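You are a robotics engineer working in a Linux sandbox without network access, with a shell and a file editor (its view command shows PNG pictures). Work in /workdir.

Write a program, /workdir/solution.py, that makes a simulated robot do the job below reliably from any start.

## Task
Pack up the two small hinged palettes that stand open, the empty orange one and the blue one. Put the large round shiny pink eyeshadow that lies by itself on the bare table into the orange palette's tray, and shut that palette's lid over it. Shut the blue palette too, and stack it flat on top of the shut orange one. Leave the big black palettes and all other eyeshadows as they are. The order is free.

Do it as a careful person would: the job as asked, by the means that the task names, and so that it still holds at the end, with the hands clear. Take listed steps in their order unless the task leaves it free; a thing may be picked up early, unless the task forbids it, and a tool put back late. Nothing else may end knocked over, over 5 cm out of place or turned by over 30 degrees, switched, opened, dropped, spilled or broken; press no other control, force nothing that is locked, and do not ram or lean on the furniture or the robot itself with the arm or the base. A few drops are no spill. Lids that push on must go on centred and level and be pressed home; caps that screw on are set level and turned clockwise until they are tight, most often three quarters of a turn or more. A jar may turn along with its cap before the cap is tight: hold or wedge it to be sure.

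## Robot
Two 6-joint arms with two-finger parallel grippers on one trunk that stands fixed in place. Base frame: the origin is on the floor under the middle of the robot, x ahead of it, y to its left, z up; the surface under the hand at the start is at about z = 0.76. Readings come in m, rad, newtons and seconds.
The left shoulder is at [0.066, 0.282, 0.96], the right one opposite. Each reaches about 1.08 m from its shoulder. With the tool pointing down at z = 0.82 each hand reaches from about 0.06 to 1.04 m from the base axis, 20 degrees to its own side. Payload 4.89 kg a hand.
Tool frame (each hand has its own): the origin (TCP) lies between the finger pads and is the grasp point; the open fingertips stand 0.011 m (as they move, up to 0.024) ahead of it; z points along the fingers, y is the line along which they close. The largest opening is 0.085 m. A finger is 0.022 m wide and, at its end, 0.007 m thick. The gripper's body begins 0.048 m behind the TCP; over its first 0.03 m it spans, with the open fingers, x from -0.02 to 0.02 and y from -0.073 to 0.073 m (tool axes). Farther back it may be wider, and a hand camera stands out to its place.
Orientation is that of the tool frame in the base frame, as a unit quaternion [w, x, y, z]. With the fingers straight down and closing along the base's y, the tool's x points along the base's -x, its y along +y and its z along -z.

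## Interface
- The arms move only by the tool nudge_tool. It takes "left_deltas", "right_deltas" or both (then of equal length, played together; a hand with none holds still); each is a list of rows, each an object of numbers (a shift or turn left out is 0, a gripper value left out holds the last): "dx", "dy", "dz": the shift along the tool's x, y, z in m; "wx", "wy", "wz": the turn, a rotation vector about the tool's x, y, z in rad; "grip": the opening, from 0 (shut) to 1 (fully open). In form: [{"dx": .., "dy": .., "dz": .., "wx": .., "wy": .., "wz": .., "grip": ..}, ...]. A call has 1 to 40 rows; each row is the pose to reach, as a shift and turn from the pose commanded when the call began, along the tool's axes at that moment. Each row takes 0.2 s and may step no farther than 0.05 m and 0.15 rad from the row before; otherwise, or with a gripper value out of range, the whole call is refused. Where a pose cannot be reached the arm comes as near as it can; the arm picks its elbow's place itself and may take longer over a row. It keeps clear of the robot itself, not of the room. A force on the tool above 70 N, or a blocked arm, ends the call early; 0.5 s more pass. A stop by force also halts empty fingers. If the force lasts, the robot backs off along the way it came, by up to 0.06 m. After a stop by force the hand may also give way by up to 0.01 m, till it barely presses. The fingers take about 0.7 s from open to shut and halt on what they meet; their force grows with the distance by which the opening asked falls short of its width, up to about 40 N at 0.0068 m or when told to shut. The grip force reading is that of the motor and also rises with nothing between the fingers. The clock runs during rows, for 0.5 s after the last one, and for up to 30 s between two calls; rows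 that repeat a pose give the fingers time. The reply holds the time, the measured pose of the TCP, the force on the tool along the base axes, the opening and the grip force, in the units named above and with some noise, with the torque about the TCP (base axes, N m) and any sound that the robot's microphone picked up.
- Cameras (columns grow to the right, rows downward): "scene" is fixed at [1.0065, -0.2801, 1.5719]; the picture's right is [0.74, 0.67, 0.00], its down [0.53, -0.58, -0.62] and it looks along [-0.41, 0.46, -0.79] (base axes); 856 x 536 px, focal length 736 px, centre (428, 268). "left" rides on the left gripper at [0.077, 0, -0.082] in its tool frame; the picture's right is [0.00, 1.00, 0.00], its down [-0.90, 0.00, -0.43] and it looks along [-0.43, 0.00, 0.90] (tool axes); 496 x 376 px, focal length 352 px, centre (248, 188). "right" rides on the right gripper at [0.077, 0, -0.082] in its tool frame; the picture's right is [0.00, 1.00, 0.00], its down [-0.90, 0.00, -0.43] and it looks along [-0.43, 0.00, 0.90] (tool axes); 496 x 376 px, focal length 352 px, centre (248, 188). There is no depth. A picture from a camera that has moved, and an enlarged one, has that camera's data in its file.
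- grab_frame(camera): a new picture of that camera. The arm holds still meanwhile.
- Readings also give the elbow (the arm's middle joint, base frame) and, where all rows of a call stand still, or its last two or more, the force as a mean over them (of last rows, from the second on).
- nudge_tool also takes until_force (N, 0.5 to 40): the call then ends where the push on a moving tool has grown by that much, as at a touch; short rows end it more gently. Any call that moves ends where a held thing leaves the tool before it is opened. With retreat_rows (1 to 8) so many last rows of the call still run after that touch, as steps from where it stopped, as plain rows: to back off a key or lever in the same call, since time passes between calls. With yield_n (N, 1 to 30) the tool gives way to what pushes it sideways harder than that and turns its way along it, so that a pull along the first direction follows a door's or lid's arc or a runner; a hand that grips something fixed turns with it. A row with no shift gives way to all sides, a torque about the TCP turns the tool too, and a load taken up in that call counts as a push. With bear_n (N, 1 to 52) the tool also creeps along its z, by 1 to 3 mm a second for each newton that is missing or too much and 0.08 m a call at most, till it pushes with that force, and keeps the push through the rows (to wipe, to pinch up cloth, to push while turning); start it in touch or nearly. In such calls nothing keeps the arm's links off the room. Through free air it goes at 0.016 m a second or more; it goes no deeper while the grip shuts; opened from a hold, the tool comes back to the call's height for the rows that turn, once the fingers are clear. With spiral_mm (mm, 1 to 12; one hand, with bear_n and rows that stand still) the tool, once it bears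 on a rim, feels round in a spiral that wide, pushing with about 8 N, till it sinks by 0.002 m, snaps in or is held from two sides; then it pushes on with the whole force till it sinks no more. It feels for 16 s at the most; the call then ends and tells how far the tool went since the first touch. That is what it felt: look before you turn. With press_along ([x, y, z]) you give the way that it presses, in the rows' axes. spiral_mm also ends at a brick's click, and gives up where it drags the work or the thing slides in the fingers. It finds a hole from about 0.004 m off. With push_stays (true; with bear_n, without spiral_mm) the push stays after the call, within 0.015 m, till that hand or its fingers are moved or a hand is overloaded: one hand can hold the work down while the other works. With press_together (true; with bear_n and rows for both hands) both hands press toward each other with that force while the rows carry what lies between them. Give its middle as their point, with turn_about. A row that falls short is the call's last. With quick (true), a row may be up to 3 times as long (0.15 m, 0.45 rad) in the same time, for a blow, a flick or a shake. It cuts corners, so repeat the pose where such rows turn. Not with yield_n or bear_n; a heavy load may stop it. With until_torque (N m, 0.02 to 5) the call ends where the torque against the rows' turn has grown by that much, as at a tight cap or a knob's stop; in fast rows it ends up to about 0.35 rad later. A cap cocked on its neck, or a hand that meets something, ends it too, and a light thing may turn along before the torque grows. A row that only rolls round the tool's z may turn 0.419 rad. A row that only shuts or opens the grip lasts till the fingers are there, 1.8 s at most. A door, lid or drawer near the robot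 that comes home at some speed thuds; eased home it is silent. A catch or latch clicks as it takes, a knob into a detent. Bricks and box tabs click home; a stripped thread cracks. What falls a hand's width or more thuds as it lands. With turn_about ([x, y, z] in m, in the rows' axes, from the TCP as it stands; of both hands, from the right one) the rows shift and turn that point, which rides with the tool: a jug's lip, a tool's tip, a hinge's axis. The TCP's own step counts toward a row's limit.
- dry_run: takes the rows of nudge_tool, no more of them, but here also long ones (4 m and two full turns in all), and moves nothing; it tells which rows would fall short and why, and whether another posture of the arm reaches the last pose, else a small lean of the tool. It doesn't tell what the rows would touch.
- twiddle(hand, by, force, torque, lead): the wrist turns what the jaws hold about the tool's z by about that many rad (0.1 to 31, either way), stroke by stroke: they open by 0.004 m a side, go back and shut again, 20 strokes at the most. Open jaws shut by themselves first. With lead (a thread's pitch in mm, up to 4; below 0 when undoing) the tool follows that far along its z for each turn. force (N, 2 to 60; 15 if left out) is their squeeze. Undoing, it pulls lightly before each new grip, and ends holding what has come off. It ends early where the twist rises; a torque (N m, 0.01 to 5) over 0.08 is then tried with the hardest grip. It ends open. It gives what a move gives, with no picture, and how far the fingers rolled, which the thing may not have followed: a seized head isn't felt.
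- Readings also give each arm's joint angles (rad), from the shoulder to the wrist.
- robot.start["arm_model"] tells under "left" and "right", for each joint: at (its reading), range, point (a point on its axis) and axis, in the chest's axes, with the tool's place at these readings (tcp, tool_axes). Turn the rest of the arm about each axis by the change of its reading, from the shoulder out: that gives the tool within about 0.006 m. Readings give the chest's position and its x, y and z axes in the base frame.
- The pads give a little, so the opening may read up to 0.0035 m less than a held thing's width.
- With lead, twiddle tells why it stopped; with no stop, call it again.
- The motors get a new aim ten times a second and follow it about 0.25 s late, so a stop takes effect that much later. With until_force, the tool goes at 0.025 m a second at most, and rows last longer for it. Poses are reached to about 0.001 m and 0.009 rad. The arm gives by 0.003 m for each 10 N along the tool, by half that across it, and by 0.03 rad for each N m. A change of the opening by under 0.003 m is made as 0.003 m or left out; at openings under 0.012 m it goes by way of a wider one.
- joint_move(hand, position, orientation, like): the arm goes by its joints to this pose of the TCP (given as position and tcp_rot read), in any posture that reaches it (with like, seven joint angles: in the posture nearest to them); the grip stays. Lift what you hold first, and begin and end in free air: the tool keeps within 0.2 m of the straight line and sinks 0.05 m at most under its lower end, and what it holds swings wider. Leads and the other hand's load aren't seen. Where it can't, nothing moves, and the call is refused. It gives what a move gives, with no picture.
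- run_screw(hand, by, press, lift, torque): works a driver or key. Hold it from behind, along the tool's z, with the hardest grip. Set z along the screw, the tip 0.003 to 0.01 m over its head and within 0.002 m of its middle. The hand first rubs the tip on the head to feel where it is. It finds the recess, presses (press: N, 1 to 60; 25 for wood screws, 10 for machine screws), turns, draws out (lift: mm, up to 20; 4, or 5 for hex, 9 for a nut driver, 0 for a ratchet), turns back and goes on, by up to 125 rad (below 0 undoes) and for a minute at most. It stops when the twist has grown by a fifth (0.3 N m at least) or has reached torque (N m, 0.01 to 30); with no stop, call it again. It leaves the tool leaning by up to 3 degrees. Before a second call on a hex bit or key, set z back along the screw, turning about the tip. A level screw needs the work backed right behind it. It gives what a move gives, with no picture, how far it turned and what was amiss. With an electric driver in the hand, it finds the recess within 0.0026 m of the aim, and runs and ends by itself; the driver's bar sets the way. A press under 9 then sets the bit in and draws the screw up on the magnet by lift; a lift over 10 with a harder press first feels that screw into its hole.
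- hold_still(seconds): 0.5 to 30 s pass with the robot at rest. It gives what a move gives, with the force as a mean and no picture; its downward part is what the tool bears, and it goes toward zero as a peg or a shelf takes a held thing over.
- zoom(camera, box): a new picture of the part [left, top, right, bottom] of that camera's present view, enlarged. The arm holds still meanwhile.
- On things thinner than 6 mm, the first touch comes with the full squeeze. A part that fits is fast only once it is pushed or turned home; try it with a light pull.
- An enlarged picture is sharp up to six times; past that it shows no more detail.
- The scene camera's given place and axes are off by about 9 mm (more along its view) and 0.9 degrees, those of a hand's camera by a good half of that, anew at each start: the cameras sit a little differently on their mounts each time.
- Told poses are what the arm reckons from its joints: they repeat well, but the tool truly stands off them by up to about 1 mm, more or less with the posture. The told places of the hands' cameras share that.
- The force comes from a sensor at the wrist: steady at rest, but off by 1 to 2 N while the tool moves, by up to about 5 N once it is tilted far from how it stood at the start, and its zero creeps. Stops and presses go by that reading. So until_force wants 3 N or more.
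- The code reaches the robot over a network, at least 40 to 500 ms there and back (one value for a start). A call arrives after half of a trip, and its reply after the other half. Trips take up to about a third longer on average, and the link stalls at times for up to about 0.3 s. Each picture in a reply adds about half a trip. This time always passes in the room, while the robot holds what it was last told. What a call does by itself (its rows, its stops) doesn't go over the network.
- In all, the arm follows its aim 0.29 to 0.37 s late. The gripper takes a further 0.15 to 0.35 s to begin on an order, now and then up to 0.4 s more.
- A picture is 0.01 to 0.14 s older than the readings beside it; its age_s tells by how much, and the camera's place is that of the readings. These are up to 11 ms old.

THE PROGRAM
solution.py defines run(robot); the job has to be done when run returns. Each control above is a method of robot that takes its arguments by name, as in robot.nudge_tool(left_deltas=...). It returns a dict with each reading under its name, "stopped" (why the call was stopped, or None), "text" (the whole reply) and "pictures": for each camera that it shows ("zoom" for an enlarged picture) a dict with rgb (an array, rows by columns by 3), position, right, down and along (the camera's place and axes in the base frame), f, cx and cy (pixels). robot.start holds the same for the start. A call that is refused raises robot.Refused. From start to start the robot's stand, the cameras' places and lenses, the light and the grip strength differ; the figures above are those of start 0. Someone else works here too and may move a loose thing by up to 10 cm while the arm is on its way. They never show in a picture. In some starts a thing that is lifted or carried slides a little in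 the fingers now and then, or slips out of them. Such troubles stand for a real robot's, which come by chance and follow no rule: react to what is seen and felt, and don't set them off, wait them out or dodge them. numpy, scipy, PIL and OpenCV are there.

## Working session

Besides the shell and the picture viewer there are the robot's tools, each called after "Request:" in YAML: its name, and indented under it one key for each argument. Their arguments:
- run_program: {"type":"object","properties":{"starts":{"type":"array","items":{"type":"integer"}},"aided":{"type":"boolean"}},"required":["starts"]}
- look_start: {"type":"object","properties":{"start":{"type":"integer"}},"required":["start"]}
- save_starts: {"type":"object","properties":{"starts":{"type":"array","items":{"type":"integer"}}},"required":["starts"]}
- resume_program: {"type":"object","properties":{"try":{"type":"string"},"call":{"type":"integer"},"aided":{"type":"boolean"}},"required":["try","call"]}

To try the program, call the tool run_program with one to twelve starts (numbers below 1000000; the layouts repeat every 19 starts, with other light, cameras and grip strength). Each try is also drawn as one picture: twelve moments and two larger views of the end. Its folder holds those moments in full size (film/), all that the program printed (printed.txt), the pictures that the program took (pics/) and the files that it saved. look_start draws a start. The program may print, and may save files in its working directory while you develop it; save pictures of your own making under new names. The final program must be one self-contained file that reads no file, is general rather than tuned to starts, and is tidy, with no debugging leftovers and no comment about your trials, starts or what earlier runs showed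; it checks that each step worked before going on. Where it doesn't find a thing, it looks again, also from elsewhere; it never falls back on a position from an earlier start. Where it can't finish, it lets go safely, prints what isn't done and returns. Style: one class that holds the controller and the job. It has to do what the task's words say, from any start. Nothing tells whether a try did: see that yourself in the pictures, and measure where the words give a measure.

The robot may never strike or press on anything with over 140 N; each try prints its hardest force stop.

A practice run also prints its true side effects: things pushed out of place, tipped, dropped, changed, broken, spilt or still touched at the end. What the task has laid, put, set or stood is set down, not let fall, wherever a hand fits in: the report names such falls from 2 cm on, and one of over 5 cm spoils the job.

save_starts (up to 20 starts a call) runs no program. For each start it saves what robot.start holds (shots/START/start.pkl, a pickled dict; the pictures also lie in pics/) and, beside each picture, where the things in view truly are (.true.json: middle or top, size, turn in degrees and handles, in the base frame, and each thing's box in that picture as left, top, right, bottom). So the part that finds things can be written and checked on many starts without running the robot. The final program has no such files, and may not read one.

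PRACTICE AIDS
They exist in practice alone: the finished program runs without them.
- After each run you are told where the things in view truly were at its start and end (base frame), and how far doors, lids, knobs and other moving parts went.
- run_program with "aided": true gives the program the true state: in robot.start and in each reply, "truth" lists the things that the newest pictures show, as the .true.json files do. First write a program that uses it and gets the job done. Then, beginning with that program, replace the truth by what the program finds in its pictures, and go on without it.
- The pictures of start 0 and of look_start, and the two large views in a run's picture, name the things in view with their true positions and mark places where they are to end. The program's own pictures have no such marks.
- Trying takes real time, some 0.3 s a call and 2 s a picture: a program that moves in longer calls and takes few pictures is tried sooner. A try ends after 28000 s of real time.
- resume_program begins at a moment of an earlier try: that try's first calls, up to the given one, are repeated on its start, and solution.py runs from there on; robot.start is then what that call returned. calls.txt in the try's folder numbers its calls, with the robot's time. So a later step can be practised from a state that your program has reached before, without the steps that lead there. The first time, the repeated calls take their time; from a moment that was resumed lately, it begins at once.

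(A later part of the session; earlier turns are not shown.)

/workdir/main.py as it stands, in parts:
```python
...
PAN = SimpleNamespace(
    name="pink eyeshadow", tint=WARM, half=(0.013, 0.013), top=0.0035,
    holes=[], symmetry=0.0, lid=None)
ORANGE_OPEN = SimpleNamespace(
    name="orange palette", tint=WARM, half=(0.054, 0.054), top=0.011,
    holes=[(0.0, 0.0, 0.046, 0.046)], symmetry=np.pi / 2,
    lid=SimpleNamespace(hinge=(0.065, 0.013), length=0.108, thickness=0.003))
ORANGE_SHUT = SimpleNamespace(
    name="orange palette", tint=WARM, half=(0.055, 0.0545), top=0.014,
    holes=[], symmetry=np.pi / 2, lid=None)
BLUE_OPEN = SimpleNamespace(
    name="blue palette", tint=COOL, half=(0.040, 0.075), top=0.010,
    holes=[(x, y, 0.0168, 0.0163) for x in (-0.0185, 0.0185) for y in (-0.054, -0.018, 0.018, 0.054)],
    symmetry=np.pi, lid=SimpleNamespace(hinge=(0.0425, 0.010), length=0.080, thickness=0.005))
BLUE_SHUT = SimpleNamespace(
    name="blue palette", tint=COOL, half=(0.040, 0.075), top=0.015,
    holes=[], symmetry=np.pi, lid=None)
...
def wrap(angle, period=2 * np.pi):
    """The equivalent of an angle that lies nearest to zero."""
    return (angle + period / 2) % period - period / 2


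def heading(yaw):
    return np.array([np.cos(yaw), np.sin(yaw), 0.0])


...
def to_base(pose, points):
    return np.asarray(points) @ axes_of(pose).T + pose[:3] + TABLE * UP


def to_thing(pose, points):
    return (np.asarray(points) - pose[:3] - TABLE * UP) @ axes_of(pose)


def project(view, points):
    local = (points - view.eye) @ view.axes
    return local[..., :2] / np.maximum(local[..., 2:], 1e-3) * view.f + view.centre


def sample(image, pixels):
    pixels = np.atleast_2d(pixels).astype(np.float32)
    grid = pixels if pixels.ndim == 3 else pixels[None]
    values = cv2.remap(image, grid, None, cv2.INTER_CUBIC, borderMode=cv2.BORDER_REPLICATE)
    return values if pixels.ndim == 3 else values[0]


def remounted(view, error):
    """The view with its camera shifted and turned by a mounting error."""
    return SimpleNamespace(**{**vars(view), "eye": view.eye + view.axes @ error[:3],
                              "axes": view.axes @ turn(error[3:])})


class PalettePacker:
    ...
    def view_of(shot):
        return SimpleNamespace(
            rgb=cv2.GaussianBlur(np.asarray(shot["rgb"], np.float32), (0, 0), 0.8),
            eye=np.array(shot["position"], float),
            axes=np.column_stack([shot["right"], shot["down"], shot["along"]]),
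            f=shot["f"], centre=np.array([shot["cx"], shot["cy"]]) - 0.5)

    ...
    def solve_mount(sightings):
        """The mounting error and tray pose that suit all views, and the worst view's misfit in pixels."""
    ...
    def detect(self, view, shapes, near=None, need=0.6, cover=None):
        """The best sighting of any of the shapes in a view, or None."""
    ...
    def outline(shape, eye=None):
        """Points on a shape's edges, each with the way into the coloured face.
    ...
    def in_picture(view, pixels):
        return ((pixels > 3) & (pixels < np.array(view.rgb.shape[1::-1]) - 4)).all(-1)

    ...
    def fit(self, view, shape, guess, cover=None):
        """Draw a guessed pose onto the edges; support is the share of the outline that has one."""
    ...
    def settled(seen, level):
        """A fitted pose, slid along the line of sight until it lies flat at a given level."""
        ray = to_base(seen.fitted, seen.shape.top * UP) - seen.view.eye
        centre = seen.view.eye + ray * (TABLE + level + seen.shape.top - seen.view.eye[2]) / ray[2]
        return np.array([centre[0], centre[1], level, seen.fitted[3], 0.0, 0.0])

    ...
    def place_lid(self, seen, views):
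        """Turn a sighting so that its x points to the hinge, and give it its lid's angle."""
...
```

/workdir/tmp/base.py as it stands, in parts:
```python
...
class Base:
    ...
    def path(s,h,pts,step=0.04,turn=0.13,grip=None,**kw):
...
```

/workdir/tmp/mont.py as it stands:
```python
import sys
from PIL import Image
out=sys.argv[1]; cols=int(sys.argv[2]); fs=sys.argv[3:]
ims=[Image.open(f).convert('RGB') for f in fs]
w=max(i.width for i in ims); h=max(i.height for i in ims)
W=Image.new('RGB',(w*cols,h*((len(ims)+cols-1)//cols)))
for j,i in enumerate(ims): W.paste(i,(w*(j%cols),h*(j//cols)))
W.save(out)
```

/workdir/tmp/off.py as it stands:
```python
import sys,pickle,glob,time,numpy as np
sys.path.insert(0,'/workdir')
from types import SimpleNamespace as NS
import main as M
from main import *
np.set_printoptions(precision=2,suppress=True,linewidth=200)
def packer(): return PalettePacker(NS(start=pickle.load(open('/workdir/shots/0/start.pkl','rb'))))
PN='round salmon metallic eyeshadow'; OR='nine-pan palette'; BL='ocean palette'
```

```bash
cd /workdir && cat tmp/base.py tmp/e6.py; python3 -c "
import pickle
L=pickle.load(open('runs/009_start5/log.pkl','rb'))
for e in L: print(e['tag'],e['cam'],round(e['t'],1),e['p'])
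print(L[3]['truth'])
"
```

```text
import numpy as np, cv2, pickle, json
from scipy.spatial.transform import Rotation as Rot

def down(a, lean=0.0):
    x=np.array([np.cos(a),np.sin(a),0.]); z=np.array([0,0,-1.]); y=np.cross(z,x)
    return np.column_stack([x,y,z])@Rot.from_rotvec([0,lean,0]).as_matrix()

class Base:
    def __init__(s, robot):
        s.robot=robot; s.last=robot.start; s.truth={}; s.note(robot.start); s.shots=[]
    def note(s,r):
        if 'left_position' in r: s.last=r
        tr=r.get('truth') or []
        if isinstance(tr,dict): tr=tr.get('things',[])
        for t in tr:
            if 'top' not in t: s.truth[t['name']]=t
        return r
    def pose(s,h):
        q=s.last[h+'_tcp_rot']
        return np.array(s.last[h+'_position']), Rot.from_quat([q[1],q[2],q[3],q[0]]).as_matrix()
    def path(s,h,pts,step=0.04,turn=0.13,grip=None,**kw):
        p0,R0=s.pose(h); poses=[]; p,R=p0,R0
        for p1,R1 in pts:
            p1=np.array(p1,float); R1=R if R1 is None else R1
            w=Rot.from_matrix(R.T@R1).as_rotvec()
            n=max(1,int(np.ceil(max(np.linalg.norm(p1-p)/step,np.linalg.norm(w)/turn))))
            for i in range(1,n+1): poses.append((p+(p1-p)*i/n,R@Rot.from_rotvec(w*i/n).as_matrix()))
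            p,R=p1,R1
        while poses:
            part,poses=poses[:40],poses[40:]
            p0,R0=s.pose(h); rows=[]
            for p,R in part:
                d=R0.T@(p-p0); w=Rot.from_matrix(R0.T@R).as_rotvec()
                row=dict(zip(['dx','dy','dz','wx','wy','wz'],map(float,[*d,*w])))
                if grip is not None: row['grip']=grip
                rows.append(row)
            r=s.note(s.robot.nudge_tool(**{h+'_deltas':rows},**kw))
            if r['stopped']: break
        return r
    def go(s,h,p,R=None,**kw): return s.path(h,[(p,R)],**kw)
    def grip(s,h,g,n=1): return s.note(s.robot.nudge_tool(**{h+'_deltas':[{'grip':g}]*n}))
    def show(s,h,tag=''):
        r=s.last; print(tag,'t',r['t'],'p',r[h+'_position'],'F',r[h+'_contact_force'],'M',r[h+'_moment'],'w',r[h+'_grip_width'],'gf',r[h+'_gripper_force'],'stop',(r['stopped'] or '')[:60],[l for l in r['text'].split('\n') if 'sound' in l or 'heard' in l])
    def shot(s,cam,box=None,tag=''):
        r=s.note(s.robot.zoom(camera=cam,box=box) if box else s.robot.grab_frame(camera=cam))
        s.shots.append((tag,r)); return r
    def dump(s,name='shots.pkl'): pickle.dump(s.shots,open(name,'wb'))
Z=np.array([0,0,1.]); h='left'
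PAN='round salmon metallic eyeshadow'; OR='nine-pan palette'; BL='ocean palette'
def run(robot):
    s=Base(robot); log=[]; prev={}
    def where(n):
        t=s.truth[n]; c=np.array(t['centre']); c[2]=0.76; a=np.radians(t['yaw']+180)
        return c,a,np.array([np.cos(a),np.sin(a),0])
    def look(tag,cam=h):
        r=s.note(robot.grab_frame(camera=cam)); p,R=s.pose(h)
        log.append(dict(tag=tag,cam=cam,pic=r['pictures'][cam],p=p,R=R,w=s.last['left_grip_width'],truth=json.loads(json.dumps({k:v for k,v in s.truth.items() if k==PAN or OR in k or BL in k})),t=s.last['t']))
        for n in (PAN,OR,BL):
            c=np.array(s.truth[n]['centre'])
            if n in prev and np.linalg.norm(c-prev[n])>0.004 and tag not in ('panheld','panover','blueheld','blueover','pandown','bluedown'): print('moved',n,tag,prev[n],c,s.truth[n]['yaw'],s.truth[n].get('tilt'))
            prev[n]=c
    def view(tag,c,a,height):
        R=down(a); x=R[:,0]
        s.go(h,c+height*Z+x*((height+0.07)*0.33-0.077),R); look(tag)
    def chk(tag):
        if s.last['stopped'] and 'as much as was asked' not in s.last['stopped']: print(tag,s.last['stopped'],s.last['left_grip_width'])
    def tcp(H,u,r,th,t=0.003):
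        th=np.radians(th); d=-np.cos(th)*u+np.sin(th)*Z; n=np.sin(th)*u+np.cos(th)*Z
        return H+r*d+t*n+0.011*u+0.0237*Z
    try:
        look('start','scene')
        s.go('right',[0.38,-0.45,1.15])
        s.go(h,[0.60,0.0,1.15],down(np.pi)); look('over'); look('clear','scene')
        for k in (0.5,1.0,1.5):
            O,a,u=where(OR); view('orange',O,a+k*np.pi,0.18)
        P,_,_=where(PAN); R=down(a+np.pi)
        view('pan',P,a+np.pi,0.17); s.grip(h,0.42)
        for i in range(3):
            P,_,_=where(PAN); s.go(h,P+0.06*Z,R); look('pannear')
            P,_,_=where(PAN); s.go(h,P+0.032*Z,R)
            s.go(h,P+0.015*Z,R,step=0.002,until_force=4); s.grip(h,0.24); look('pangrip')
            s.go(h,P+0.04*Z,R,step=0.005); chk('lift'); look('panheld')
            O,a,u=where(OR)
            if s.last['left_grip_width']>0.024:
                s.go(h,O-0.022*u+0.04*Z,R,step=0.015); chk('carry'); look('panover')
            if s.last['left_grip_width']>0.024: break
            print('pan lost',s.truth[PAN]); s.grip(h,0.42); s.go(h,s.pose(h)[0]+0.03*Z); look('panlost')
        s.go(h,O-0.022*u+0.02*Z,R,step=0.002,until_force=3); chk('set'); s.grip(h,0.42); look('pandown')
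        s.go(h,O-0.022*u+0.17*Z,R,grip=0.42); s.grip(h,1.0); view('filled',O,a+np.pi,0.18); view('filled',O,a+0.5*np.pi,0.18)
        for n,hu,r,th0 in ((OR,0.057,0.09,108),(BL,0.04,0.06,120)):
            C,a,u=where(n); R=down(a+np.pi)
            if n==BL:
                view('blue',C,a+0.5*np.pi,0.17); C,a,u=where(n); view('blue',C,a+np.pi,0.17); C,a,u=where(n)
            H=C+hu*u+0.01*Z; p=tcp(H,u,r,th0)
            s.go(h,[p[0],p[1],0.93 if n==OR else 0.89],R,grip=0.0); s.go(h,p,R)
            s.path(h,[(tcp(H,u,r,t),R) for t in np.arange(th0-4,30,-4)]); chk('lid')
            s.go(h,C+0.17*Z,R,grip=1.0)
            view('shut '+n,C,a+np.pi,0.17); view('shut '+n,C,a+0.5*np.pi,0.17)
        for i in range(3):
            B,a,u=where(BL); R=down(a+0.5*np.pi)
            s.go(h,B+0.09*Z,R); look('bluenear'); B,a,u=where(BL); R=down(a+0.5*np.pi)
            s.go(h,B+0.045*Z,R); look('bluenear'); B,a,u=where(BL); s.go(h,B+0.036*Z,R)
            s.go(h,B+0.018*Z,R,step=0.003,until_force=4); s.grip(h,0.8); look('bluegrip')
            s.go(h,B+0.039*Z,R,step=0.005); chk('blift'); look('blueheld'); O,a,u=where(OR)
            if s.last['left_grip_width']>0.075:
                s.go(h,O+0.039*Z,down(a+0.5*np.pi),step=0.015); chk('bcarry'); look('blueover')
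            if s.last['left_grip_width']>0.075: break
            print('blue lost',s.truth[BL]); s.grip(h,1.0); s.go(h,s.pose(h)[0]+0.1*Z); look('bluelost')
        s.go(h,O+0.02*Z,step=0.002,until_force=4); chk('bset'); s.grip(h,1.0); look('bluedown')
        s.go(h,O+0.07*Z,step=0.01); view('stack',O,a+0.5*np.pi,0.17); view('stack',O,a+np.pi,0.17); look('end','scene')
    finally:
        pickle.dump(log,open('log.pkl','wb'))
start scene 0.0 [0.5769 0.2955 1.098 ]
over left 5.2 [ 5.9960e-01 -2.0000e-04  1.1496e+00]
clear scene 5.2 [ 5.9960e-01 -2.0000e-04  1.1496e+00]
orange left 7.9 [ 0.6966 -0.0321  0.941 ]
orange left 11.6 [ 0.6959 -0.0389  0.9395]
orange left 15.2 [ 0.704  -0.039   0.9399]
pan left 18.8 [ 0.6057 -0.1713  0.9301]
pannear left 22.5 [ 0.6084 -0.1697  0.8203]
pangrip left 28.4 [ 0.6083 -0.1702  0.7826]
panheld left 30.2 [ 0.6083 -0.1701  0.7992]
panover left 33.3 [ 0.6841 -0.0509  0.7993]
pandown left 37.5 [ 0.6847 -0.0511  0.7869]
filled left 42.2 [ 0.6962 -0.0394  0.9394]
filled left 45.8 [ 0.6962 -0.0306  0.9401]
shut nine-pan palette left 57.8 [ 0.6987 -0.0363  0.9297]
shut nine-pan palette left 61.4 [ 0.6989 -0.0339  0.9295]
blue left 63.6 [0.8607 0.1289 0.9309]
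blue left 67.2 [0.8615 0.1258 0.9295]
shut ocean palette left 77.8 [0.8614 0.1251 0.9299]
shut ocean palette left 81.4 [0.8618 0.1288 0.9296]
bluenear left 82.9 [0.8627 0.1274 0.8508]
bluenear left 84.3 [0.8627 0.1274 0.8048]
bluegrip left 89.0 [0.8633 0.1267 0.7784]
blueheld left 91.0 [0.8631 0.1267 0.7989]
blueover left 93.2 [0.8065 0.0715 0.799 ]
bluelost left 96.2 [0.8067 0.0713 0.899 ]
bluenear left 97.7 [0.8419 0.1071 0.8502]
bluenear left 99.1 [0.8416 0.1069 0.805 ]
bluegrip left 103.9 [0.8418 0.107  0.7785]
blueheld left 106.0 [0.8424 0.1069 0.799 ]
blueover left 109.8 [ 0.7001 -0.0346  0.7992]
bluedown left 112.7 [ 0.7    -0.0347  0.7991]
stack left 116.0 [ 0.6988 -0.0341  0.9299]
stack left 119.6 [ 0.6989 -0.0362  0.9305]
end scene 119.6 [ 0.6989 -0.0362  0.9305]
{'round salmon metallic eyeshadow': {'name': 'round salmon metallic eyeshadow', 'centre': [0.608, -0.17, 0.762], 'size': [0.026, 0.026, 0.004], 'yaw': -135.0, 'tilt': 0, 'foot_top_z': [0.76, 0.763]}, 'nine-pan palette lid': {'name': 'nine-pan palette lid', 'centre': [0.745, 0.009, 0.827], 'handles': [[0.743, 0.008, 0.881]], 'moves': 'turns', 'axis': [-0.71, 0.71, 0.0], 'pivot': [0.742, 0.007, 0.767], 'now': 88.0, 'shut_open': [0.0, 180.0]}, 'ocean palette lid': {'name': 'ocean palette lid', 'centre': [0.897, 0.162, 0.809], 'handles': [[0.902, 0.167, 0.849]], 'moves': 'turns', 'axis': [-0.71, 0.71, 0.0], 'pivot': [0.891, 0.156, 0.77], 'now': 100.1, 'shut_open': [0.0, 150.0]}, 'ocean palette': {'name': 'ocean palette', 'centre': [0.863, 0.127, 0.765], 'size': [0.08, 0.15, 0.01], 'yaw': -135.0, 'tilt': 0, 'foot_top_z': [0.76, 0.77]}, 'nine-pan palette': {'name': 'nine-pan palette', 'centre': [0.7, -0.035, 0.765], 'size': [0.108, 0.108, 0.011], 'yaw': -135.0, 'tilt': 0, 'foot_top_z': [0.76, 0.771]}, 'nine-pan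 palette spine': {'name': 'nine-pan palette spine', 'centre': [0.742, 0.006, 0.766], 'moves': 'turns', 'axis': [0.71, -0.71, 0.0], 'pivot': [0.738, 0.003, 0.763], 'now': 46.0, 'shut_open': [0.0, 90.0]}}
```

```bash
cd /workdir/tmp && cat > t_hand.py <<'EOF'
from off import *
from multiprocessing import Pool
logs=[f'/workdir/runs/008_start{i}/log.pkl' for i in (1,6)]+[f'/workdir/runs/009_start{i}/log.pkl' for i in (2,3,4,5,7,8,9,10,11,12)]
def tp(e,n):
    t=e['truth'][n]; return np.array([*t['centre'][:2],0,np.radians(t['yaw']+180),0,0])
def d(s,e,n):
    if not s: return 'NONE'
    t=tp(e,n); err=to_thing(t,to_base(s.pose,np.zeros(3)))[:2]*1000
    return f"{'shut' if not s.shape.lid else 'open'} s{s.support:.2f} e({err[0]:.1f},{err[1]:.1f}) y{np.degrees(wrap(s.pose[3]-t[3],np.pi/2)):.1f} z{s.fitted[2]*1000:.1f} t{np.degrees(np.linalg.norm(s.fitted[4:])):.1f}"
def one(f):
    out=[f]; L=pickle.load(open(f,'rb')); p=packer()
    S=[p.detect(p.view_of(e['pic']),[ORANGE_OPEN],tp(e,OR)+[0.01,-0.01,0,0.05,0,0]) for e in L if e['tag']=='orange']
    out.append(' raw '+' | '.join(d(s,L[3],OR) for s in S))
    err,pose,mis=p.solve_mount([s for s in S if s])
    out.append(f' mount {err[:3]*1000} {np.degrees(err[3:])} pose {pose[:2]*1000} mis {mis:.2f}')
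    seen=NS(shape=ORANGE_OPEN,pose=pose); p.place_lid(seen,[remounted(s.view,err) for s in S if s]); out.append(f' lid {np.degrees(seen.pose[3])%360:.0f} {np.degrees(seen.lid_angle):.0f} {seen.lid_score:.2f}')
    for e in L:
        if e['cam']!='left': continue
        v=remounted(p.view_of(e['pic']),err); tag=e['tag']; o=np.array([0.005,-0.005,0,0.03,0,0])
        if tag=='pan': out.append(' pan '+d(p.detect(v,[PAN],tp(e,PN)+o),e,PN))
        if tag=='pannear':
            s=p.fit(v,PAN,tp(e,PN)+o/4)
            if s: s.pose=p.settled(s,0)
            out.append(' pannear '+d(s,e,PN))
        if tag=='filled':
            n=tp(e,OR); n[:2]-=0.022*heading(n[3])[:2]; e['truth']['x']={'centre':n[:3],'yaw':-135}
            s=p.detect(v,[ORANGE_OPEN,ORANGE_SHUT],tp(e,OR)+o)
            if s and s.shape.lid: p.place_lid(s,[v])
            out.append(' filled pan '+d(p.detect(v,[PAN],n),e,'x')+' | '+d(s,e,OR)+(f' lid {np.degrees(s.pose[3])%360:.0f} {np.degrees(s.lid_angle):.0f} {s.lid_score:.2f}' if s and s.shape.lid else ''))
        if tag=='shut '+OR: out.append(' shutor '+d(p.detect(v,[ORANGE_OPEN,ORANGE_SHUT],tp(e,OR)+o),e,OR))
        if tag=='blue':
            s=p.detect(v,[BLUE_OPEN,BLUE_SHUT],tp(e,BL)+o)
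            if s and s.shape.lid: p.place_lid(s,[v])
            out.append(' blue '+d(s,e,BL)+(f' lid {np.degrees(s.pose[3])%360:.0f} {np.degrees(s.lid_angle):.0f} {s.lid_score:.2f}' if s and s.shape.lid else ''))
        if tag in('shut '+BL,'bluelost'): out.append(f' {tag[:8]} '+d(p.detect(v,[BLUE_OPEN,BLUE_SHUT],tp(e,BL)+o),e,BL))
        if tag=='bluenear':
            s=p.fit(v,BLUE_SHUT,tp(e,BL)+o/4)
            if s: s.pose=p.settled(s,0)
            out.append(' bluenear '+d(s,e,BL))
        if tag=='stack':
            s=p.detect(v,[BLUE_SHUT,BLUE_OPEN],tp(e,BL)+o)
            out.append(' stack '+d(s,e,BL)+' | '+d(s and p.detect(v,[ORANGE_SHUT],tp(e,OR),cover=s),e,OR))
    return '\n'.join(out)
if __name__=='__main__':
    with Pool(4) as P:
        R=P.map(one,logs)
    open('hand.txt','w').write('\n'.join(R))
EOF
nproc; time python3 t_hand.py; sed -n 1,44p hand.txt
```

```text
2
/workdir/runs/008_start1/log.pkl
 raw open s0.96 e(1.2,4.6) y-0.5 z-13.2 t0.3 | open s1.00 e(-1.9,-3.3) y-0.6 z-14.0 t0.6 | open s1.00 e(-4.3,1.9) y-0.6 z-14.4 t0.3
 mount [ -1.06   5.71 -12.63] [ 0.02 -0.09 -0.15] pose [664.28   0.23] mis 0.39
 lid 45 88 0.89
 pan shut s1.00 e(-0.3,-0.2) y44.9 z3.6 t0.1
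 pannear shut s1.00 e(0.0,-0.2) y0.8 z1.9 t0.1
 filled pan shut s1.00 e(-0.3,0.8) y45.0 z4.2 t0.1 | open s1.00 e(-0.1,0.8) y-0.5 z-0.4 t0.1 lid 45 90 0.97
 filled pan shut s1.00 e(-1.7,-0.3) y45.0 z4.0 t0.1 | open s0.97 e(-0.4,0.8) y-0.5 z0.3 t0.6 lid 45 88 0.99
 shutor shut s1.00 e(1.5,0.3) y-0.5 z0.3 t0.5
 shutor shut s1.00 e(1.1,-0.3) y-0.4 z2.5 t3.0
 blue open s0.81 e(-0.1,-0.0) y-0.3 z2.1 t0.3 lid 45 101 0.87
 blue open s0.97 e(0.1,-0.2) y-0.5 z0.6 t1.1 lid 44 102 0.97
 shut oce shut s1.00 e(2.0,0.2) y-0.5 z0.2 t3.5
 shut oce shut s0.89 e(-0.3,0.1) y-0.4 z2.2 t1.1
 bluenear shut s0.85 e(-0.3,-1.0) y-0.5 z1.2 t0.5
 bluenear shut s0.90 e(-0.6,-0.7) y-0.5 z0.1 t0.6
 stack shut s0.96 e(0.2,0.5) y-0.8 z14.6 t0.5 | shut s0.97 e(1.0,0.3) y-0.5 z3.5 t0.7
 stack shut s0.95 e(2.9,0.8) y-0.5 z12.7 t4.7 | NONE
/workdir/runs/008_start6/log.pkl
 raw open s0.93 e(3.5,-3.1) y0.1 z-8.2 t0.6 | open s1.00 e(-3.9,3.4) y0.1 z-7.5 t0.3 | open s1.00 e(3.6,3.8) y0.2 z-8.6 t0.2
 mount [-4.04 -1.72 -9.89] [0.07 0.04 0.1 ] pose [734.84   0.1 ] mis 0.49
 lid 45 88 0.89
 pan shut s1.00 e(-0.6,-0.5) y45.0 z3.4 t0.1
 pannear shut s1.00 e(0.8,-0.3) y1.0 z1.9 t0.1
 filled pan shut s1.00 e(0.9,-0.1) y45.0 z4.1 t0.1 | open s1.00 e(0.4,0.2) y-0.0 z-0.8 t0.3 lid 45 90 0.97
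 filled pan shut s1.00 e(-0.7,-2.0) y-44.9 z3.1 t0.1 | open s0.93 e(-0.0,-0.3) y-0.1 z0.3 t0.8 lid 45 88 0.98
 shutor shut s1.00 e(2.4,0.1) y-0.1 z0.1 t0.3
 shutor shut s1.00 e(1.0,-1.2) y0.0 z2.8 t2.8
 blue open s0.80 e(-0.1,-0.1) y0.1 z2.0 t0.4 lid 45 101 0.91
 blue open s0.94 e(0.1,0.1) y-0.1 z1.1 t1.3 lid 45 99 0.97
 shut oce shut s0.98 e(1.7,0.5) y-0.4 z0.1 t4.3
 shut oce shut s0.89 e(-0.4,-0.6) y0.0 z2.8 t2.5
 bluenear shut s0.89 e(-0.7,-1.2) y-0.1 z1.3 t0.5
 bluenear shut s0.92 e(-0.5,-1.3) y-0.1 z0.1 t0.8
 stack shut s0.96 e(-0.3,-0.5) y0.5 z15.0 t0.3 | shut s0.99 e(1.3,-0.5) y-0.1 z3.4 t1.0
 stack shut s0.92 e(3.1,0.7) y0.5 z13.0 t6.2 | NONE
/workdir/runs/009_start2/log.pkl
 raw open s0.95 e(-2.9,2.0) y-0.3 z-7.1 t1.2 | open s0.99 e(-1.8,-2.0) y-0.4 z-7.7 t0.4 | open s1.00 e(2.0,-0.9) y-0.3 z-6.9 t0.7
 mount [ 1.1   4.15 -6.55] [0.4  0.29 0.19] pose [699.25 -34.92] mis 0.31
 lid 45 88 0.88
 pan shut s1.00 e(0.4,1.2) y45.0 z1.6 t0.1
 pannear shut s1.00 e(0.9,1.2) y4.7 z1.2 t0.1
 filled pan shut s1.00 e(0.8,-0.3) y45.0 z3.4 t0.1 | open s1.00 e(-0.4,0.5) y-0.5 z-0.5 t0.1 lid 45 90 0.96
 filled pan shut s1.00 e(-0.4,-1.8) y45.0 z3.1 t0.1 | open s0.95 e(-0.4,0.2) y-0.4 z0.0 t0.6 lid 45 88 0.97
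real	1m57.733s
user	3m47.066s
sys	0m1.458s
```

```bash
cd /workdir/tmp && grep -E "mount|lid 4|^/" hand.txt | grep -E "mount" ; for k in " pan " pannear filled shutor " blue " "shut oce" bluenear bluelost stack; do echo "== $k"; grep -E "^ *$(echo $k)" hand.txt | grep -E "^ $(echo $k) " | tail -n +3 | cut -c1-150| awk 'NR%2==1 || /NONE/' | head -14; done
```

```text
 mount [ -1.06   5.71 -12.63] [ 0.02 -0.09 -0.15] pose [664.28   0.23] mis 0.39
 mount [-4.04 -1.72 -9.89] [0.07 0.04 0.1 ] pose [734.84   0.1 ] mis 0.49
 mount [ 1.1   4.15 -6.55] [0.4  0.29 0.19] pose [699.25 -34.92] mis 0.31
 mount [-3.83  0.5   2.11] [-0.26 -0.01  0.06] pose [735.63   0.39] mis 0.47
 mount [0.33 2.2  1.3 ] [ 0.02 -0.01 -0.1 ] pose [665.12   0.15] mis 0.48
 mount [-1.94  0.47 -4.88] [-0.31 -0.07  0.03] pose [700.41 -34.62] mis 0.57
 mount [ 2.65 10.19  6.86] [0.6  0.11 0.34] pose [665.46  -0.28] mis 0.32
 mount [-1.36 -1.13 -0.89] [ 0.7  -0.18  0.18] pose [699. -35.] mis 0.35
 mount [-0.85  1.21  1.61] [-0.96  0.17  0.38] pose [664.2   -1.39] mis 0.49
 mount [3.24 0.11 2.82] [ 0.29 -0.64 -0.15] pose [699.22 -35.84] mis 0.56
 mount [-0.34  3.43  2.72] [ 0.17 -0.08 -0.3 ] pose [664.72   0.79] mis 0.37
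 mount [-3.07  5.89  2.11] [-0.18 -0.27  0.67] pose [699.88 -35.97] mis 0.44
==  pan 
 pan shut s1.00 e(0.4,1.2) y45.0 z1.6 t0.1
 pan shut s1.00 e(-0.2,-0.5) y45.0 z2.5 t0.0
 pan shut s1.00 e(-0.3,-1.0) y-45.0 z2.1 t0.0
 pan shut s1.00 e(-1.8,-1.0) y45.0 z4.0 t0.1
 pan shut s1.00 e(0.1,-0.1) y45.0 z3.8 t0.1
== pannear
 pannear shut s1.00 e(0.9,1.2) y4.7 z1.2 t0.1
 pannear shut s1.00 e(0.6,-0.7) y0.9 z1.8 t0.2
 pannear shut s1.00 e(0.8,-1.1) y0.6 z1.2 t0.1
 pannear shut s1.00 e(0.5,0.5) y1.4 z1.4 t0.2
 pannear shut s1.00 e(0.4,0.4) y0.9 z1.6 t0.3
 pannear NONE
 pannear shut s1.00 e(0.8,-0.6) y0.7 z2.0 t0.1
== filled
 filled pan shut s1.00 e(0.9,-0.1) y45.0 z4.1 t0.1 | open s1.00 e(0.4,0.2) y-0.0 z-0.8 t0.3 lid 45 90 0.97
 filled pan shut s1.00 e(0.8,-0.3) y45.0 z3.4 t0.1 | open s1.00 e(-0.4,0.5) y-0.5 z-0.5 t0.1 lid 45 90 0.96
 filled pan shut s1.00 e(0.9,0.5) y-45.0 z5.0 t0.1 | open s0.90 e(0.7,-0.0) y-0.4 z-0.8 t0.6 lid 45 88 0.98
 filled pan shut s1.00 e(0.0,-0.4) y45.0 z4.3 t0.1 | open s0.98 e(-0.2,-0.1) y0.2 z-0.7 t0.2 lid 45 90 0.97
 filled pan shut s1.00 e(1.5,-0.8) y-45.0 z5.8 t0.1 | open s0.95 e(0.4,-0.3) y0.6 z-0.6 t0.2 lid 46 90 0.97
 filled pan shut s1.00 e(0.9,-0.1) y-45.0 z3.4 t0.0 | open s0.98 e(0.1,-0.6) y0.2 z-0.5 t0.3 lid 45 90 0.97
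 filled pan shut s1.00 e(-0.2,0.3) y45.0 z4.3 t0.0 | open s1.00 e(-0.7,0.4) y-0.2 z-1.0 t0.4 lid 45 90 0.96
 filled pan shut s1.00 e(-0.8,-0.6) y-45.0 z5.1 t0.1 | open s0.91 e(-1.7,-0.5) y0.2 z-0.7 t0.1 lid 45 90 0.97
 filled pan shut s1.00 e(0.2,-0.3) y45.0 z3.8 t0.1 | open s0.96 e(-1.5,-0.3) y-0.2 z-0.7 t0.4 lid 45 90 0.96
 filled pan shut s1.00 e(1.2,-0.2) y45.0 z4.8 t0.0 | open s0.97 e(0.3,0.7) y0.7 z-0.1 t0.1 lid 46 90 0.97
 filled pan shut s1.00 e(-0.2,-0.2) y-44.9 z5.1 t0.0 | open s0.99 e(-0.9,-0.6) y-0.3 z-0.2 t0.3 lid 45 90 0.97
== shutor
 shutor shut s1.00 e(2.4,0.1) y-0.1 z0.1 t0.3
 shutor shut s1.00 e(1.4,0.6) y-0.3 z-0.6 t0.2
 shutor shut s1.00 e(1.6,-0.4) y-0.3 z0.3 t1.4
 shutor shut s1.00 e(1.6,-0.0) y0.2 z0.0 t0.3
 shutor shut s1.00 e(2.1,-0.0) y0.4 z0.6 t1.0
 shutor shut s1.00 e(1.4,-0.7) y0.3 z-0.0 t1.0
 shutor shut s1.00 e(1.0,0.4) y-0.5 z-0.1 t0.8
 shutor shut s1.00 e(-0.0,-0.7) y0.1 z0.6 t0.9
 shutor shut s1.00 e(0.6,-0.2) y-0.2 z-0.1 t0.3
 shutor shut s1.00 e(1.6,0.7) y0.7 z0.3 t1.1
 shutor shut s1.00 e(0.3,-0.7) y-0.4 z0.6 t1.2
==  blue 
 blue open s0.80 e(-0.1,-0.1) y0.1 z2.0 t0.4 lid 45 101 0.91
 blue open s0.84 e(-0.1,0.9) y-0.3 z0.9 t0.3 lid 45 101 0.90
 blue open s0.81 e(0.0,-0.1) y-0.3 z2.1 t0.4 lid 45 99 0.96
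 blue open s0.84 e(0.6,-0.7) y0.3 z2.3 t0.1 lid 45 101 0.91
 blue open s0.80 e(0.9,0.8) y0.7 z2.5 t0.4 lid 46 101 0.94
 blue open s0.84 e(0.2,-1.4) y0.3 z1.8 t0.3 lid 45 101 0.66
 blue open s0.84 e(-0.9,1.2) y-0.2 z1.9 t0.3 lid 45 101 0.85
 blue open s0.80 e(-1.3,-1.6) y0.2 z2.5 t0.4 lid 45 101 0.91
 blue open s0.87 e(-1.0,0.5) y-0.1 z1.9 t0.3 lid 45 101 0.86
 blue open s0.81 e(0.5,-0.2) y0.8 z2.4 t0.1 lid 46 101 0.87
 blue shut s0.80 e(38.6,-1.4) y0.1 z19.9 t0.7
== shut oce
 shut oce shut s0.98 e(1.7,0.5) y-0.4 z0.1 t4.3
 shut oce shut s1.00 e(1.9,1.6) y-0.8 z-0.4 t4.0
 shut oce shut s0.97 e(1.6,0.4) y-0.8 z-0.4 t1.8
 shut oce shut s0.98 e(2.0,-0.1) y-0.5 z-0.7 t3.1
 shut oce shut s1.00 e(2.6,0.8) y0.8 z1.1 t3.7
 shut oce shut s0.98 e(1.6,-0.6) y-0.3 z-0.4 t1.4
 shut oce shut s0.96 e(1.8,1.1) y-0.3 z-0.0 t5.0
 shut oce shut s1.00 e(0.0,-1.3) y-0.1 z0.5 t1.7
 shut oce shut s0.96 e(1.3,0.5) y-0.4 z0.4 t4.3
 shut oce shut s0.97 e(1.8,0.6) y0.2 z-0.2 t2.3
 shut oce shut s1.00 e(0.4,0.3) y-0.4 z0.1 t0.9
== bluenear
 bluenear shut s0.89 e(-0.7,-1.2) y-0.1 z1.3 t0.5
 bluenear shut s0.87 e(-0.1,0.2) y-0.4 z0.9 t0.3
 bluenear shut s0.90 e(-0.4,0.6) y-0.4 z0.8 t0.6
 bluenear shut s0.87 e(0.3,-0.7) y0.1 z0.9 t0.7
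 bluenear shut s0.87 e(0.3,-0.6) y0.4 z0.8 t0.2
 bluenear shut s0.87 e(1.2,1.4) y0.5 z1.3 t0.8
 bluenear shut s0.88 e(3.2,-1.2) y0.2 z6.8 t14.0
 bluenear shut s0.92 e(0.2,-1.7) y0.2 z1.0 t0.2
 bluenear NONE
 bluenear shut s0.88 e(-1.0,0.1) y-0.4 z1.0 t0.6
 bluenear shut s0.89 e(-1.5,-0.8) y0.0 z1.1 t0.7
 bluenear shut s0.96 e(-1.1,0.2) y-0.3 z1.0 t0.3
 bluenear shut s0.87 e(0.5,-0.1) y0.7 z0.7 t0.6
 bluenear shut s0.88 e(-0.9,0.2) y-0.3 z0.8 t0.4
== bluelost
 bluelost shut s0.89 e(-0.6,-0.1) y-0.3 z1.9 t0.4
== stack
 stack shut s0.96 e(-0.3,-0.5) y0.5 z15.0 t0.3 | shut s0.99 e(1.3,-0.5) y-0.1 z3.4 t1.0
 stack shut s0.92 e(3.1,0.7) y0.5 z13.0 t6.2 | NONE
 stack shut s1.00 e(-0.1,0.3) y0.1 z14.4 t0.7 | shut s0.97 e(1.0,-0.1) y-0.4 z2.6 t0.9
 stack shut s0.94 e(3.1,1.5) y0.1 z12.7 t5.4 | NONE
 stack shut s1.00 e(-0.6,0.7) y-0.1 z14.2 t1.3 | shut s0.97 e(1.6,0.1) y-0.3 z2.7 t0.3
 stack shut s0.92 e(2.4,0.8) y-0.3 z12.4 t4.0 | NONE
 stack shut s1.00 e(0.4,-0.2) y0.6 z14.5 t0.4 | shut s0.96 e(1.5,0.0) y0.1 z3.2 t0.7
 stack shut s0.93 e(3.1,-0.2) y0.7 z12.2 t4.5 | NONE
 stack shut s0.99 e(1.3,1.1) y0.3 z14.3 t0.9 | shut s0.97 e(1.9,-0.1) y0.5 z4.1 t0.3
 stack shut s0.92 e(4.1,0.8) y0.6 z12.5 t5.4 | NONE
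 stack shut s1.00 e(-0.2,-0.5) y0.3 z15.0 t1.1 | NONE
 stack shut s0.94 e(3.0,0.1) y0.2 z12.5 t4.4 | NONE
 stack shut s0.98 e(-0.5,0.6) y-0.3 z14.2 t0.6 | NONE
 stack shut s1.00 e(-1.7,0.0) y0.6 z14.1 t1.1 | shut s0.99 e(-0.5,-1.1) y-0.0 z3.7 t0.2
```

```bash
cd /workdir/tmp && grep -nE "^/|blue shut|bluenear NONE|t1[0-9]\.|pannear NONE|stack.*NONE|bluelost" hand.txt | cut -c1-120
```

```text
1:/workdir/runs/008_start1/log.pkl
18: stack shut s0.95 e(2.9,0.8) y-0.5 z12.7 t4.7 | NONE
19:/workdir/runs/008_start6/log.pkl
36: stack shut s0.92 e(3.1,0.7) y0.5 z13.0 t6.2 | NONE
37:/workdir/runs/009_start2/log.pkl
54: stack shut s0.94 e(3.1,1.5) y0.1 z12.7 t5.4 | NONE
55:/workdir/runs/009_start3/log.pkl
72: stack shut s0.92 e(2.4,0.8) y-0.3 z12.4 t4.0 | NONE
73:/workdir/runs/009_start4/log.pkl
89: bluelost shut s0.93 e(0.9,-0.2) y0.2 z0.1 t0.5
93: stack shut s0.93 e(3.1,-0.2) y0.7 z12.2 t4.5 | NONE
94:/workdir/runs/009_start5/log.pkl
110: bluelost shut s0.96 e(1.2,2.5) y0.1 z0.6 t1.0
111: bluenear shut s0.88 e(3.2,-1.2) y0.2 z6.8 t14.0
114: stack shut s0.92 e(4.1,0.8) y0.6 z12.5 t5.4 | NONE
115:/workdir/runs/009_start7/log.pkl
130: bluenear NONE
131: stack shut s1.00 e(-0.2,-0.5) y0.3 z15.0 t1.1 | NONE
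132: stack shut s0.94 e(3.0,0.1) y0.2 z12.5 t4.4 | NONE
133:/workdir/runs/009_start8/log.pkl
150: stack shut s0.98 e(-0.5,0.6) y-0.3 z14.2 t0.6 | NONE
152:/workdir/runs/009_start9/log.pkl
170:/workdir/runs/009_start10/log.pkl
186: stack shut s1.00 e(-1.3,0.2) y-0.0 z15.0 t0.6 | NONE
188:/workdir/runs/009_start11/log.pkl
193: pannear NONE
205: stack shut s0.99 e(1.0,1.0) y0.6 z14.3 t0.8 | NONE
207:/workdir/runs/009_start12/log.pkl
217: blue shut s0.80 e(38.6,-1.4) y0.1 z19.9 t0.7
223: bluelost shut s0.89 e(-0.6,-0.1) y-0.3 z1.9 t0.4
226: stack shut s1.00 e(-0.9,0.7) y0.2 z14.1 t0.9 | NONE
```

```bash
cd /workdir/tmp && cat > dbg.py <<'EOF'
from t_hand import *
def load(i):
    L=pickle.load(open(f'/workdir/runs/00{8 if i in(1,6) else 9}_start{i}/log.pkl','rb')); p=packer()
    import os
    fn=f'mount{i}.npy'
    if os.path.exists(fn): err=np.load(fn)
    else:
        S=[p.detect(p.view_of(e['pic']),[ORANGE_OPEN],tp(e,OR)+[0.01,-0.01,0,0.05,0,0]) for e in L if e['tag']=='orange']
        err=p.solve_mount(S)[0]; np.save(fn,err)
    for e in L: e['v']=remounted(p.view_of(e['pic']),err) if e['cam']=='left' else p.view_of(e['pic'])
    return p,L
def pick(L,tag,k=0): return [e for e in L if e['tag']==tag][k]
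def draw(e,items,name,k=1):
    im=np.ascontiguousarray(np.array(e['pic']['rgb'])[...,::-1]); im=cv2.resize(im,None,fx=k,fy=k,interpolation=cv2.INTER_CUBIC)
    for shape,pose,col in items:
        pts,_=PalettePacker.outline(shape,to_thing(pose,e['v'].eye))
        for x,y in (project(e['v'],to_base(pose,pts))+0.5)*k-0.5: cv2.circle(im,(int(round(x)),int(round(y))),1 if k>1 else 0,col,-1)
    cv2.imwrite(name,im)
EOF
cat > d1.py <<'EOF'
from dbg import *
p,L=load(5); e=pick(L,'bluenear',2); s=p.fit(e['v'],BLUE_SHUT,tp(e,BL)+np.array([0.005,-0.005,0,0.03,0,0])/4); print(e['truth'][BL]); draw(e,[(BLUE_SHUT,s.fitted,(0,255,0))],'a1.png')
p,L=load(7); e=pick(L,'bluenear',1); print(e['truth'][BL],e['p']); draw(e,[(BLUE_SHUT,tp(e,BL),(0,255,0))],'a2.png')
e=pick(L,'stack',0); b=tp(e,BL); b[2]=0.014; draw(e,[(BLUE_SHUT,b,(0,255,0)),(ORANGE_SHUT,tp(e,OR),(255,255,255))],'a3.png')
e=pick(L,'stack',1); draw(e,[(BLUE_SHUT,b,(0,255,0)),(ORANGE_SHUT,tp(e,OR),(255,255,255))],'a4.png')
p,L=load(12); e=pick(L,'blue',0); s=p.detect(e['v'],[BLUE_OPEN,BLUE_SHUT],tp(e,BL)+np.array([0.005,-0.005,0,0.03,0,0])); draw(e,[(s.shape,s.fitted,(0,255,0))],'a5.png')
s=p.detect(e['v'],[BLUE_OPEN],tp(e,BL)); print(s.support)
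e=pick(L,'shut '+BL,0); draw(e,[(BLUE_SHUT,tp(e,BL),(0,255,0))],'a6.png')
EOF
python3 d1.py && python3 mont.py m.png 3 a1.png a2.png a3.png a4.png a5.png a6.png
```

```text
{'name': 'ocean palette', 'centre': [0.842, 0.107, 0.765], 'size': [0.08, 0.15, 0.01], 'yaw': -135.0, 'tilt': 0, 'foot_top_z': [0.76, 0.77]}
{'name': 'ocean palette', 'centre': [0.827, 0.163, 0.765], 'size': [0.08, 0.15, 0.01], 'yaw': -135.0, 'tilt': 0, 'foot_top_z': [0.76, 0.77]} [0.83 0.16 0.81]
0.7925925925925926
```

View /workdir/tmp/m.png

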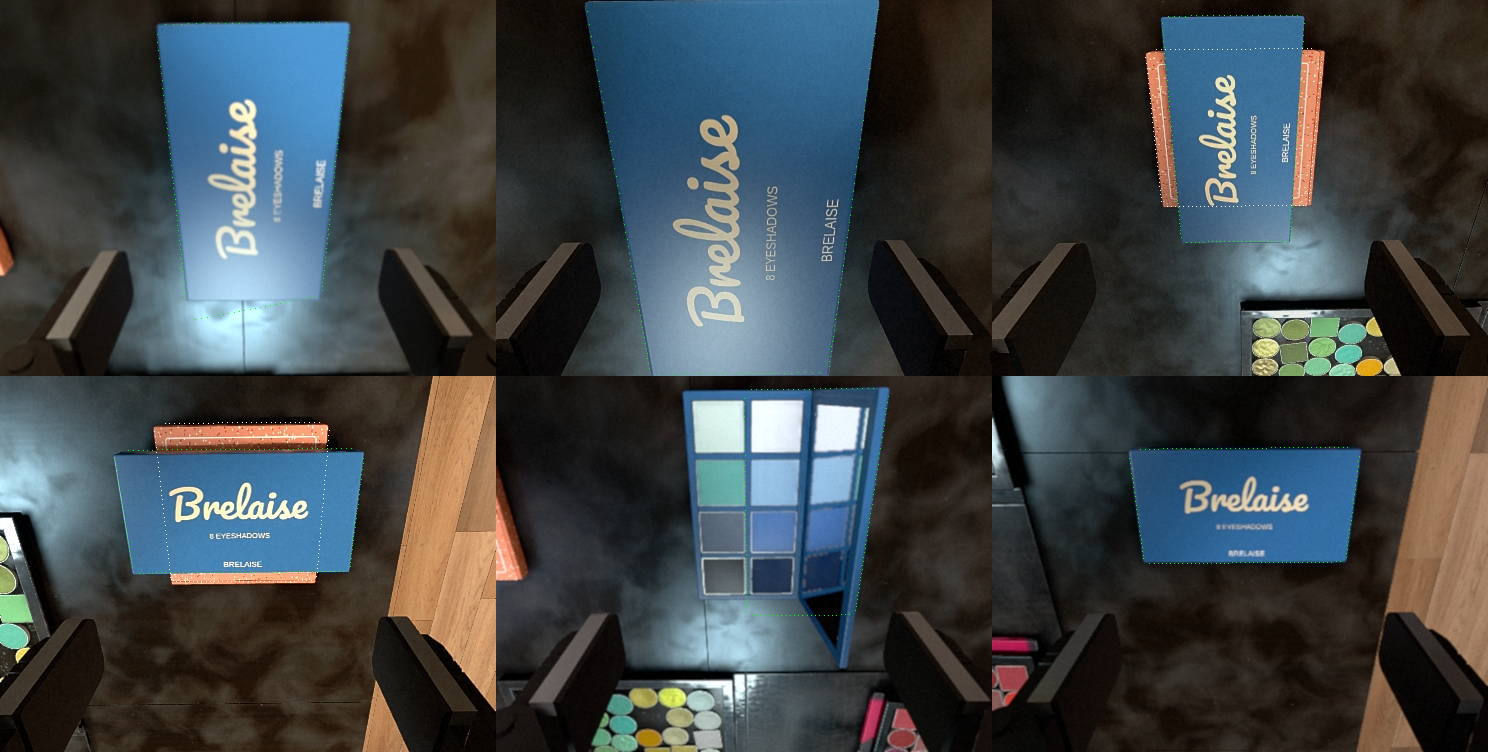

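```bash
cd /workdir/tmp && cat > d2.py <<'EOF'
from dbg import *
D=[];ST=[]
for i in range(1,13):
    p,L=load(i)
    for e in L:
        if e['cam']!='left': continue
        tag=e['tag']; v=e['v']
        def cols(pose,pts):
            px=project(v,to_base(pose,pts)); return sample(v.rgb,px),p.in_picture(v,px)
        if tag in('shut '+BL,'bluenear','bluelost','stack'):
            b=tp(e,BL); b[2]=0.014*(tag=='stack')
            pts,inw=p.outline(BLUE_SHUT,to_thing(b,v.eye))
            a,m=cols(b,pts+0.003*inw); c,n=cols(b,pts-0.003*inw)
            D.append((a-c)[m&n])
        for n,sh,tags in ((BL,BLUE_SHUT,('shut '+BL,'blue','bluelost','stack')),(OR,ORANGE_SHUT,('shut '+OR,'orange','filled'))):
            if tag in tags:
                b=tp(e,n); b[2]=0.014*(tag=='stack')
                pts,inw=p.outline(sh)
                if tag in('blue','orange','filled'): pts[:,2]-=0.004
                face,m=cols(b,np.vstack([pts*[k,k,1] for k in (0.2,0.4,0.6,0.8)])); bor,k=cols(b,pts+0.002*inw)
                mb=np.median(bor[k],axis=0)
                ST.append((tag,np.median(np.linalg.norm(face[m]-mb,axis=1))/np.linalg.norm(mb),np.percentile(np.linalg.norm(face[m]-mb,axis=1),70)/np.linalg.norm(mb)))
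D=np.vstack(D); print(D.shape)
for r in (0.4,0,-0.4,-0.8,-1.2):
    print(r,[ (g,np.round(np.percentile(D@(np.array([r,g,1])/np.linalg.norm([r,g,1])),[0.5,2,5]),0).tolist()) for g in (0,-0.3,-0.6,-0.9)])
for t in set(s[0] for s in ST):
    a=np.array([s[1:] for s in ST if s[0]==t]); print(t,a.min(0),a.max(0))
EOF
time python3 d2.py
```

```text
(10982, 3)
0.4 [(0, [-57.0, -44.0, -28.0]), (-0.3, [-38.0, -29.0, -17.0]), (-0.6, [-21.0, -14.0, -6.0]), (-0.9, [-8.0, -3.0, 2.0])]
0 [(0, [-34.0, -15.0, 4.0]), (-0.3, [-21.0, -8.0, 8.0]), (-0.6, [-8.0, -1.0, 9.0]), (-0.9, [0.0, 4.0, 8.0])]
-0.4 [(0, [-20.0, -7.0, 9.0]), (-0.3, [-10.0, -2.0, 10.0]), (-0.6, [-1.0, 3.0, 9.0]), (-0.9, [1.0, 3.0, 6.0])]
-0.8 [(0, [-9.0, -2.0, 8.0]), (-0.3, [-2.0, 2.0, 8.0]), (-0.6, [-1.0, 2.0, 5.0]), (-0.9, [-6.0, -3.0, -0.0])]
-1.2 [(0, [-3.0, 1.0, 6.0]), (-0.3, [-2.0, 1.0, 4.0]), (-0.6, [-6.0, -3.0, -0.0]), (-0.9, [-12.0, -9.0, -6.0])]
filled [0.42 0.45] [0.53 0.57]
blue [0.36 0.54] [0.59 0.95]
shut nine-pan palette [0.04 0.07] [0.14 0.16]
stack [0.05 0.11] [0.13 0.19]
bluelost [0.03 0.1 ] [0.1  0.16]
orange [0.42 0.45] [0.53 0.57]
shut ocean palette [0.04 0.09] [0.16 0.18]
real	0m11.788s
user	0m11.246s
sys	0m0.277s
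```

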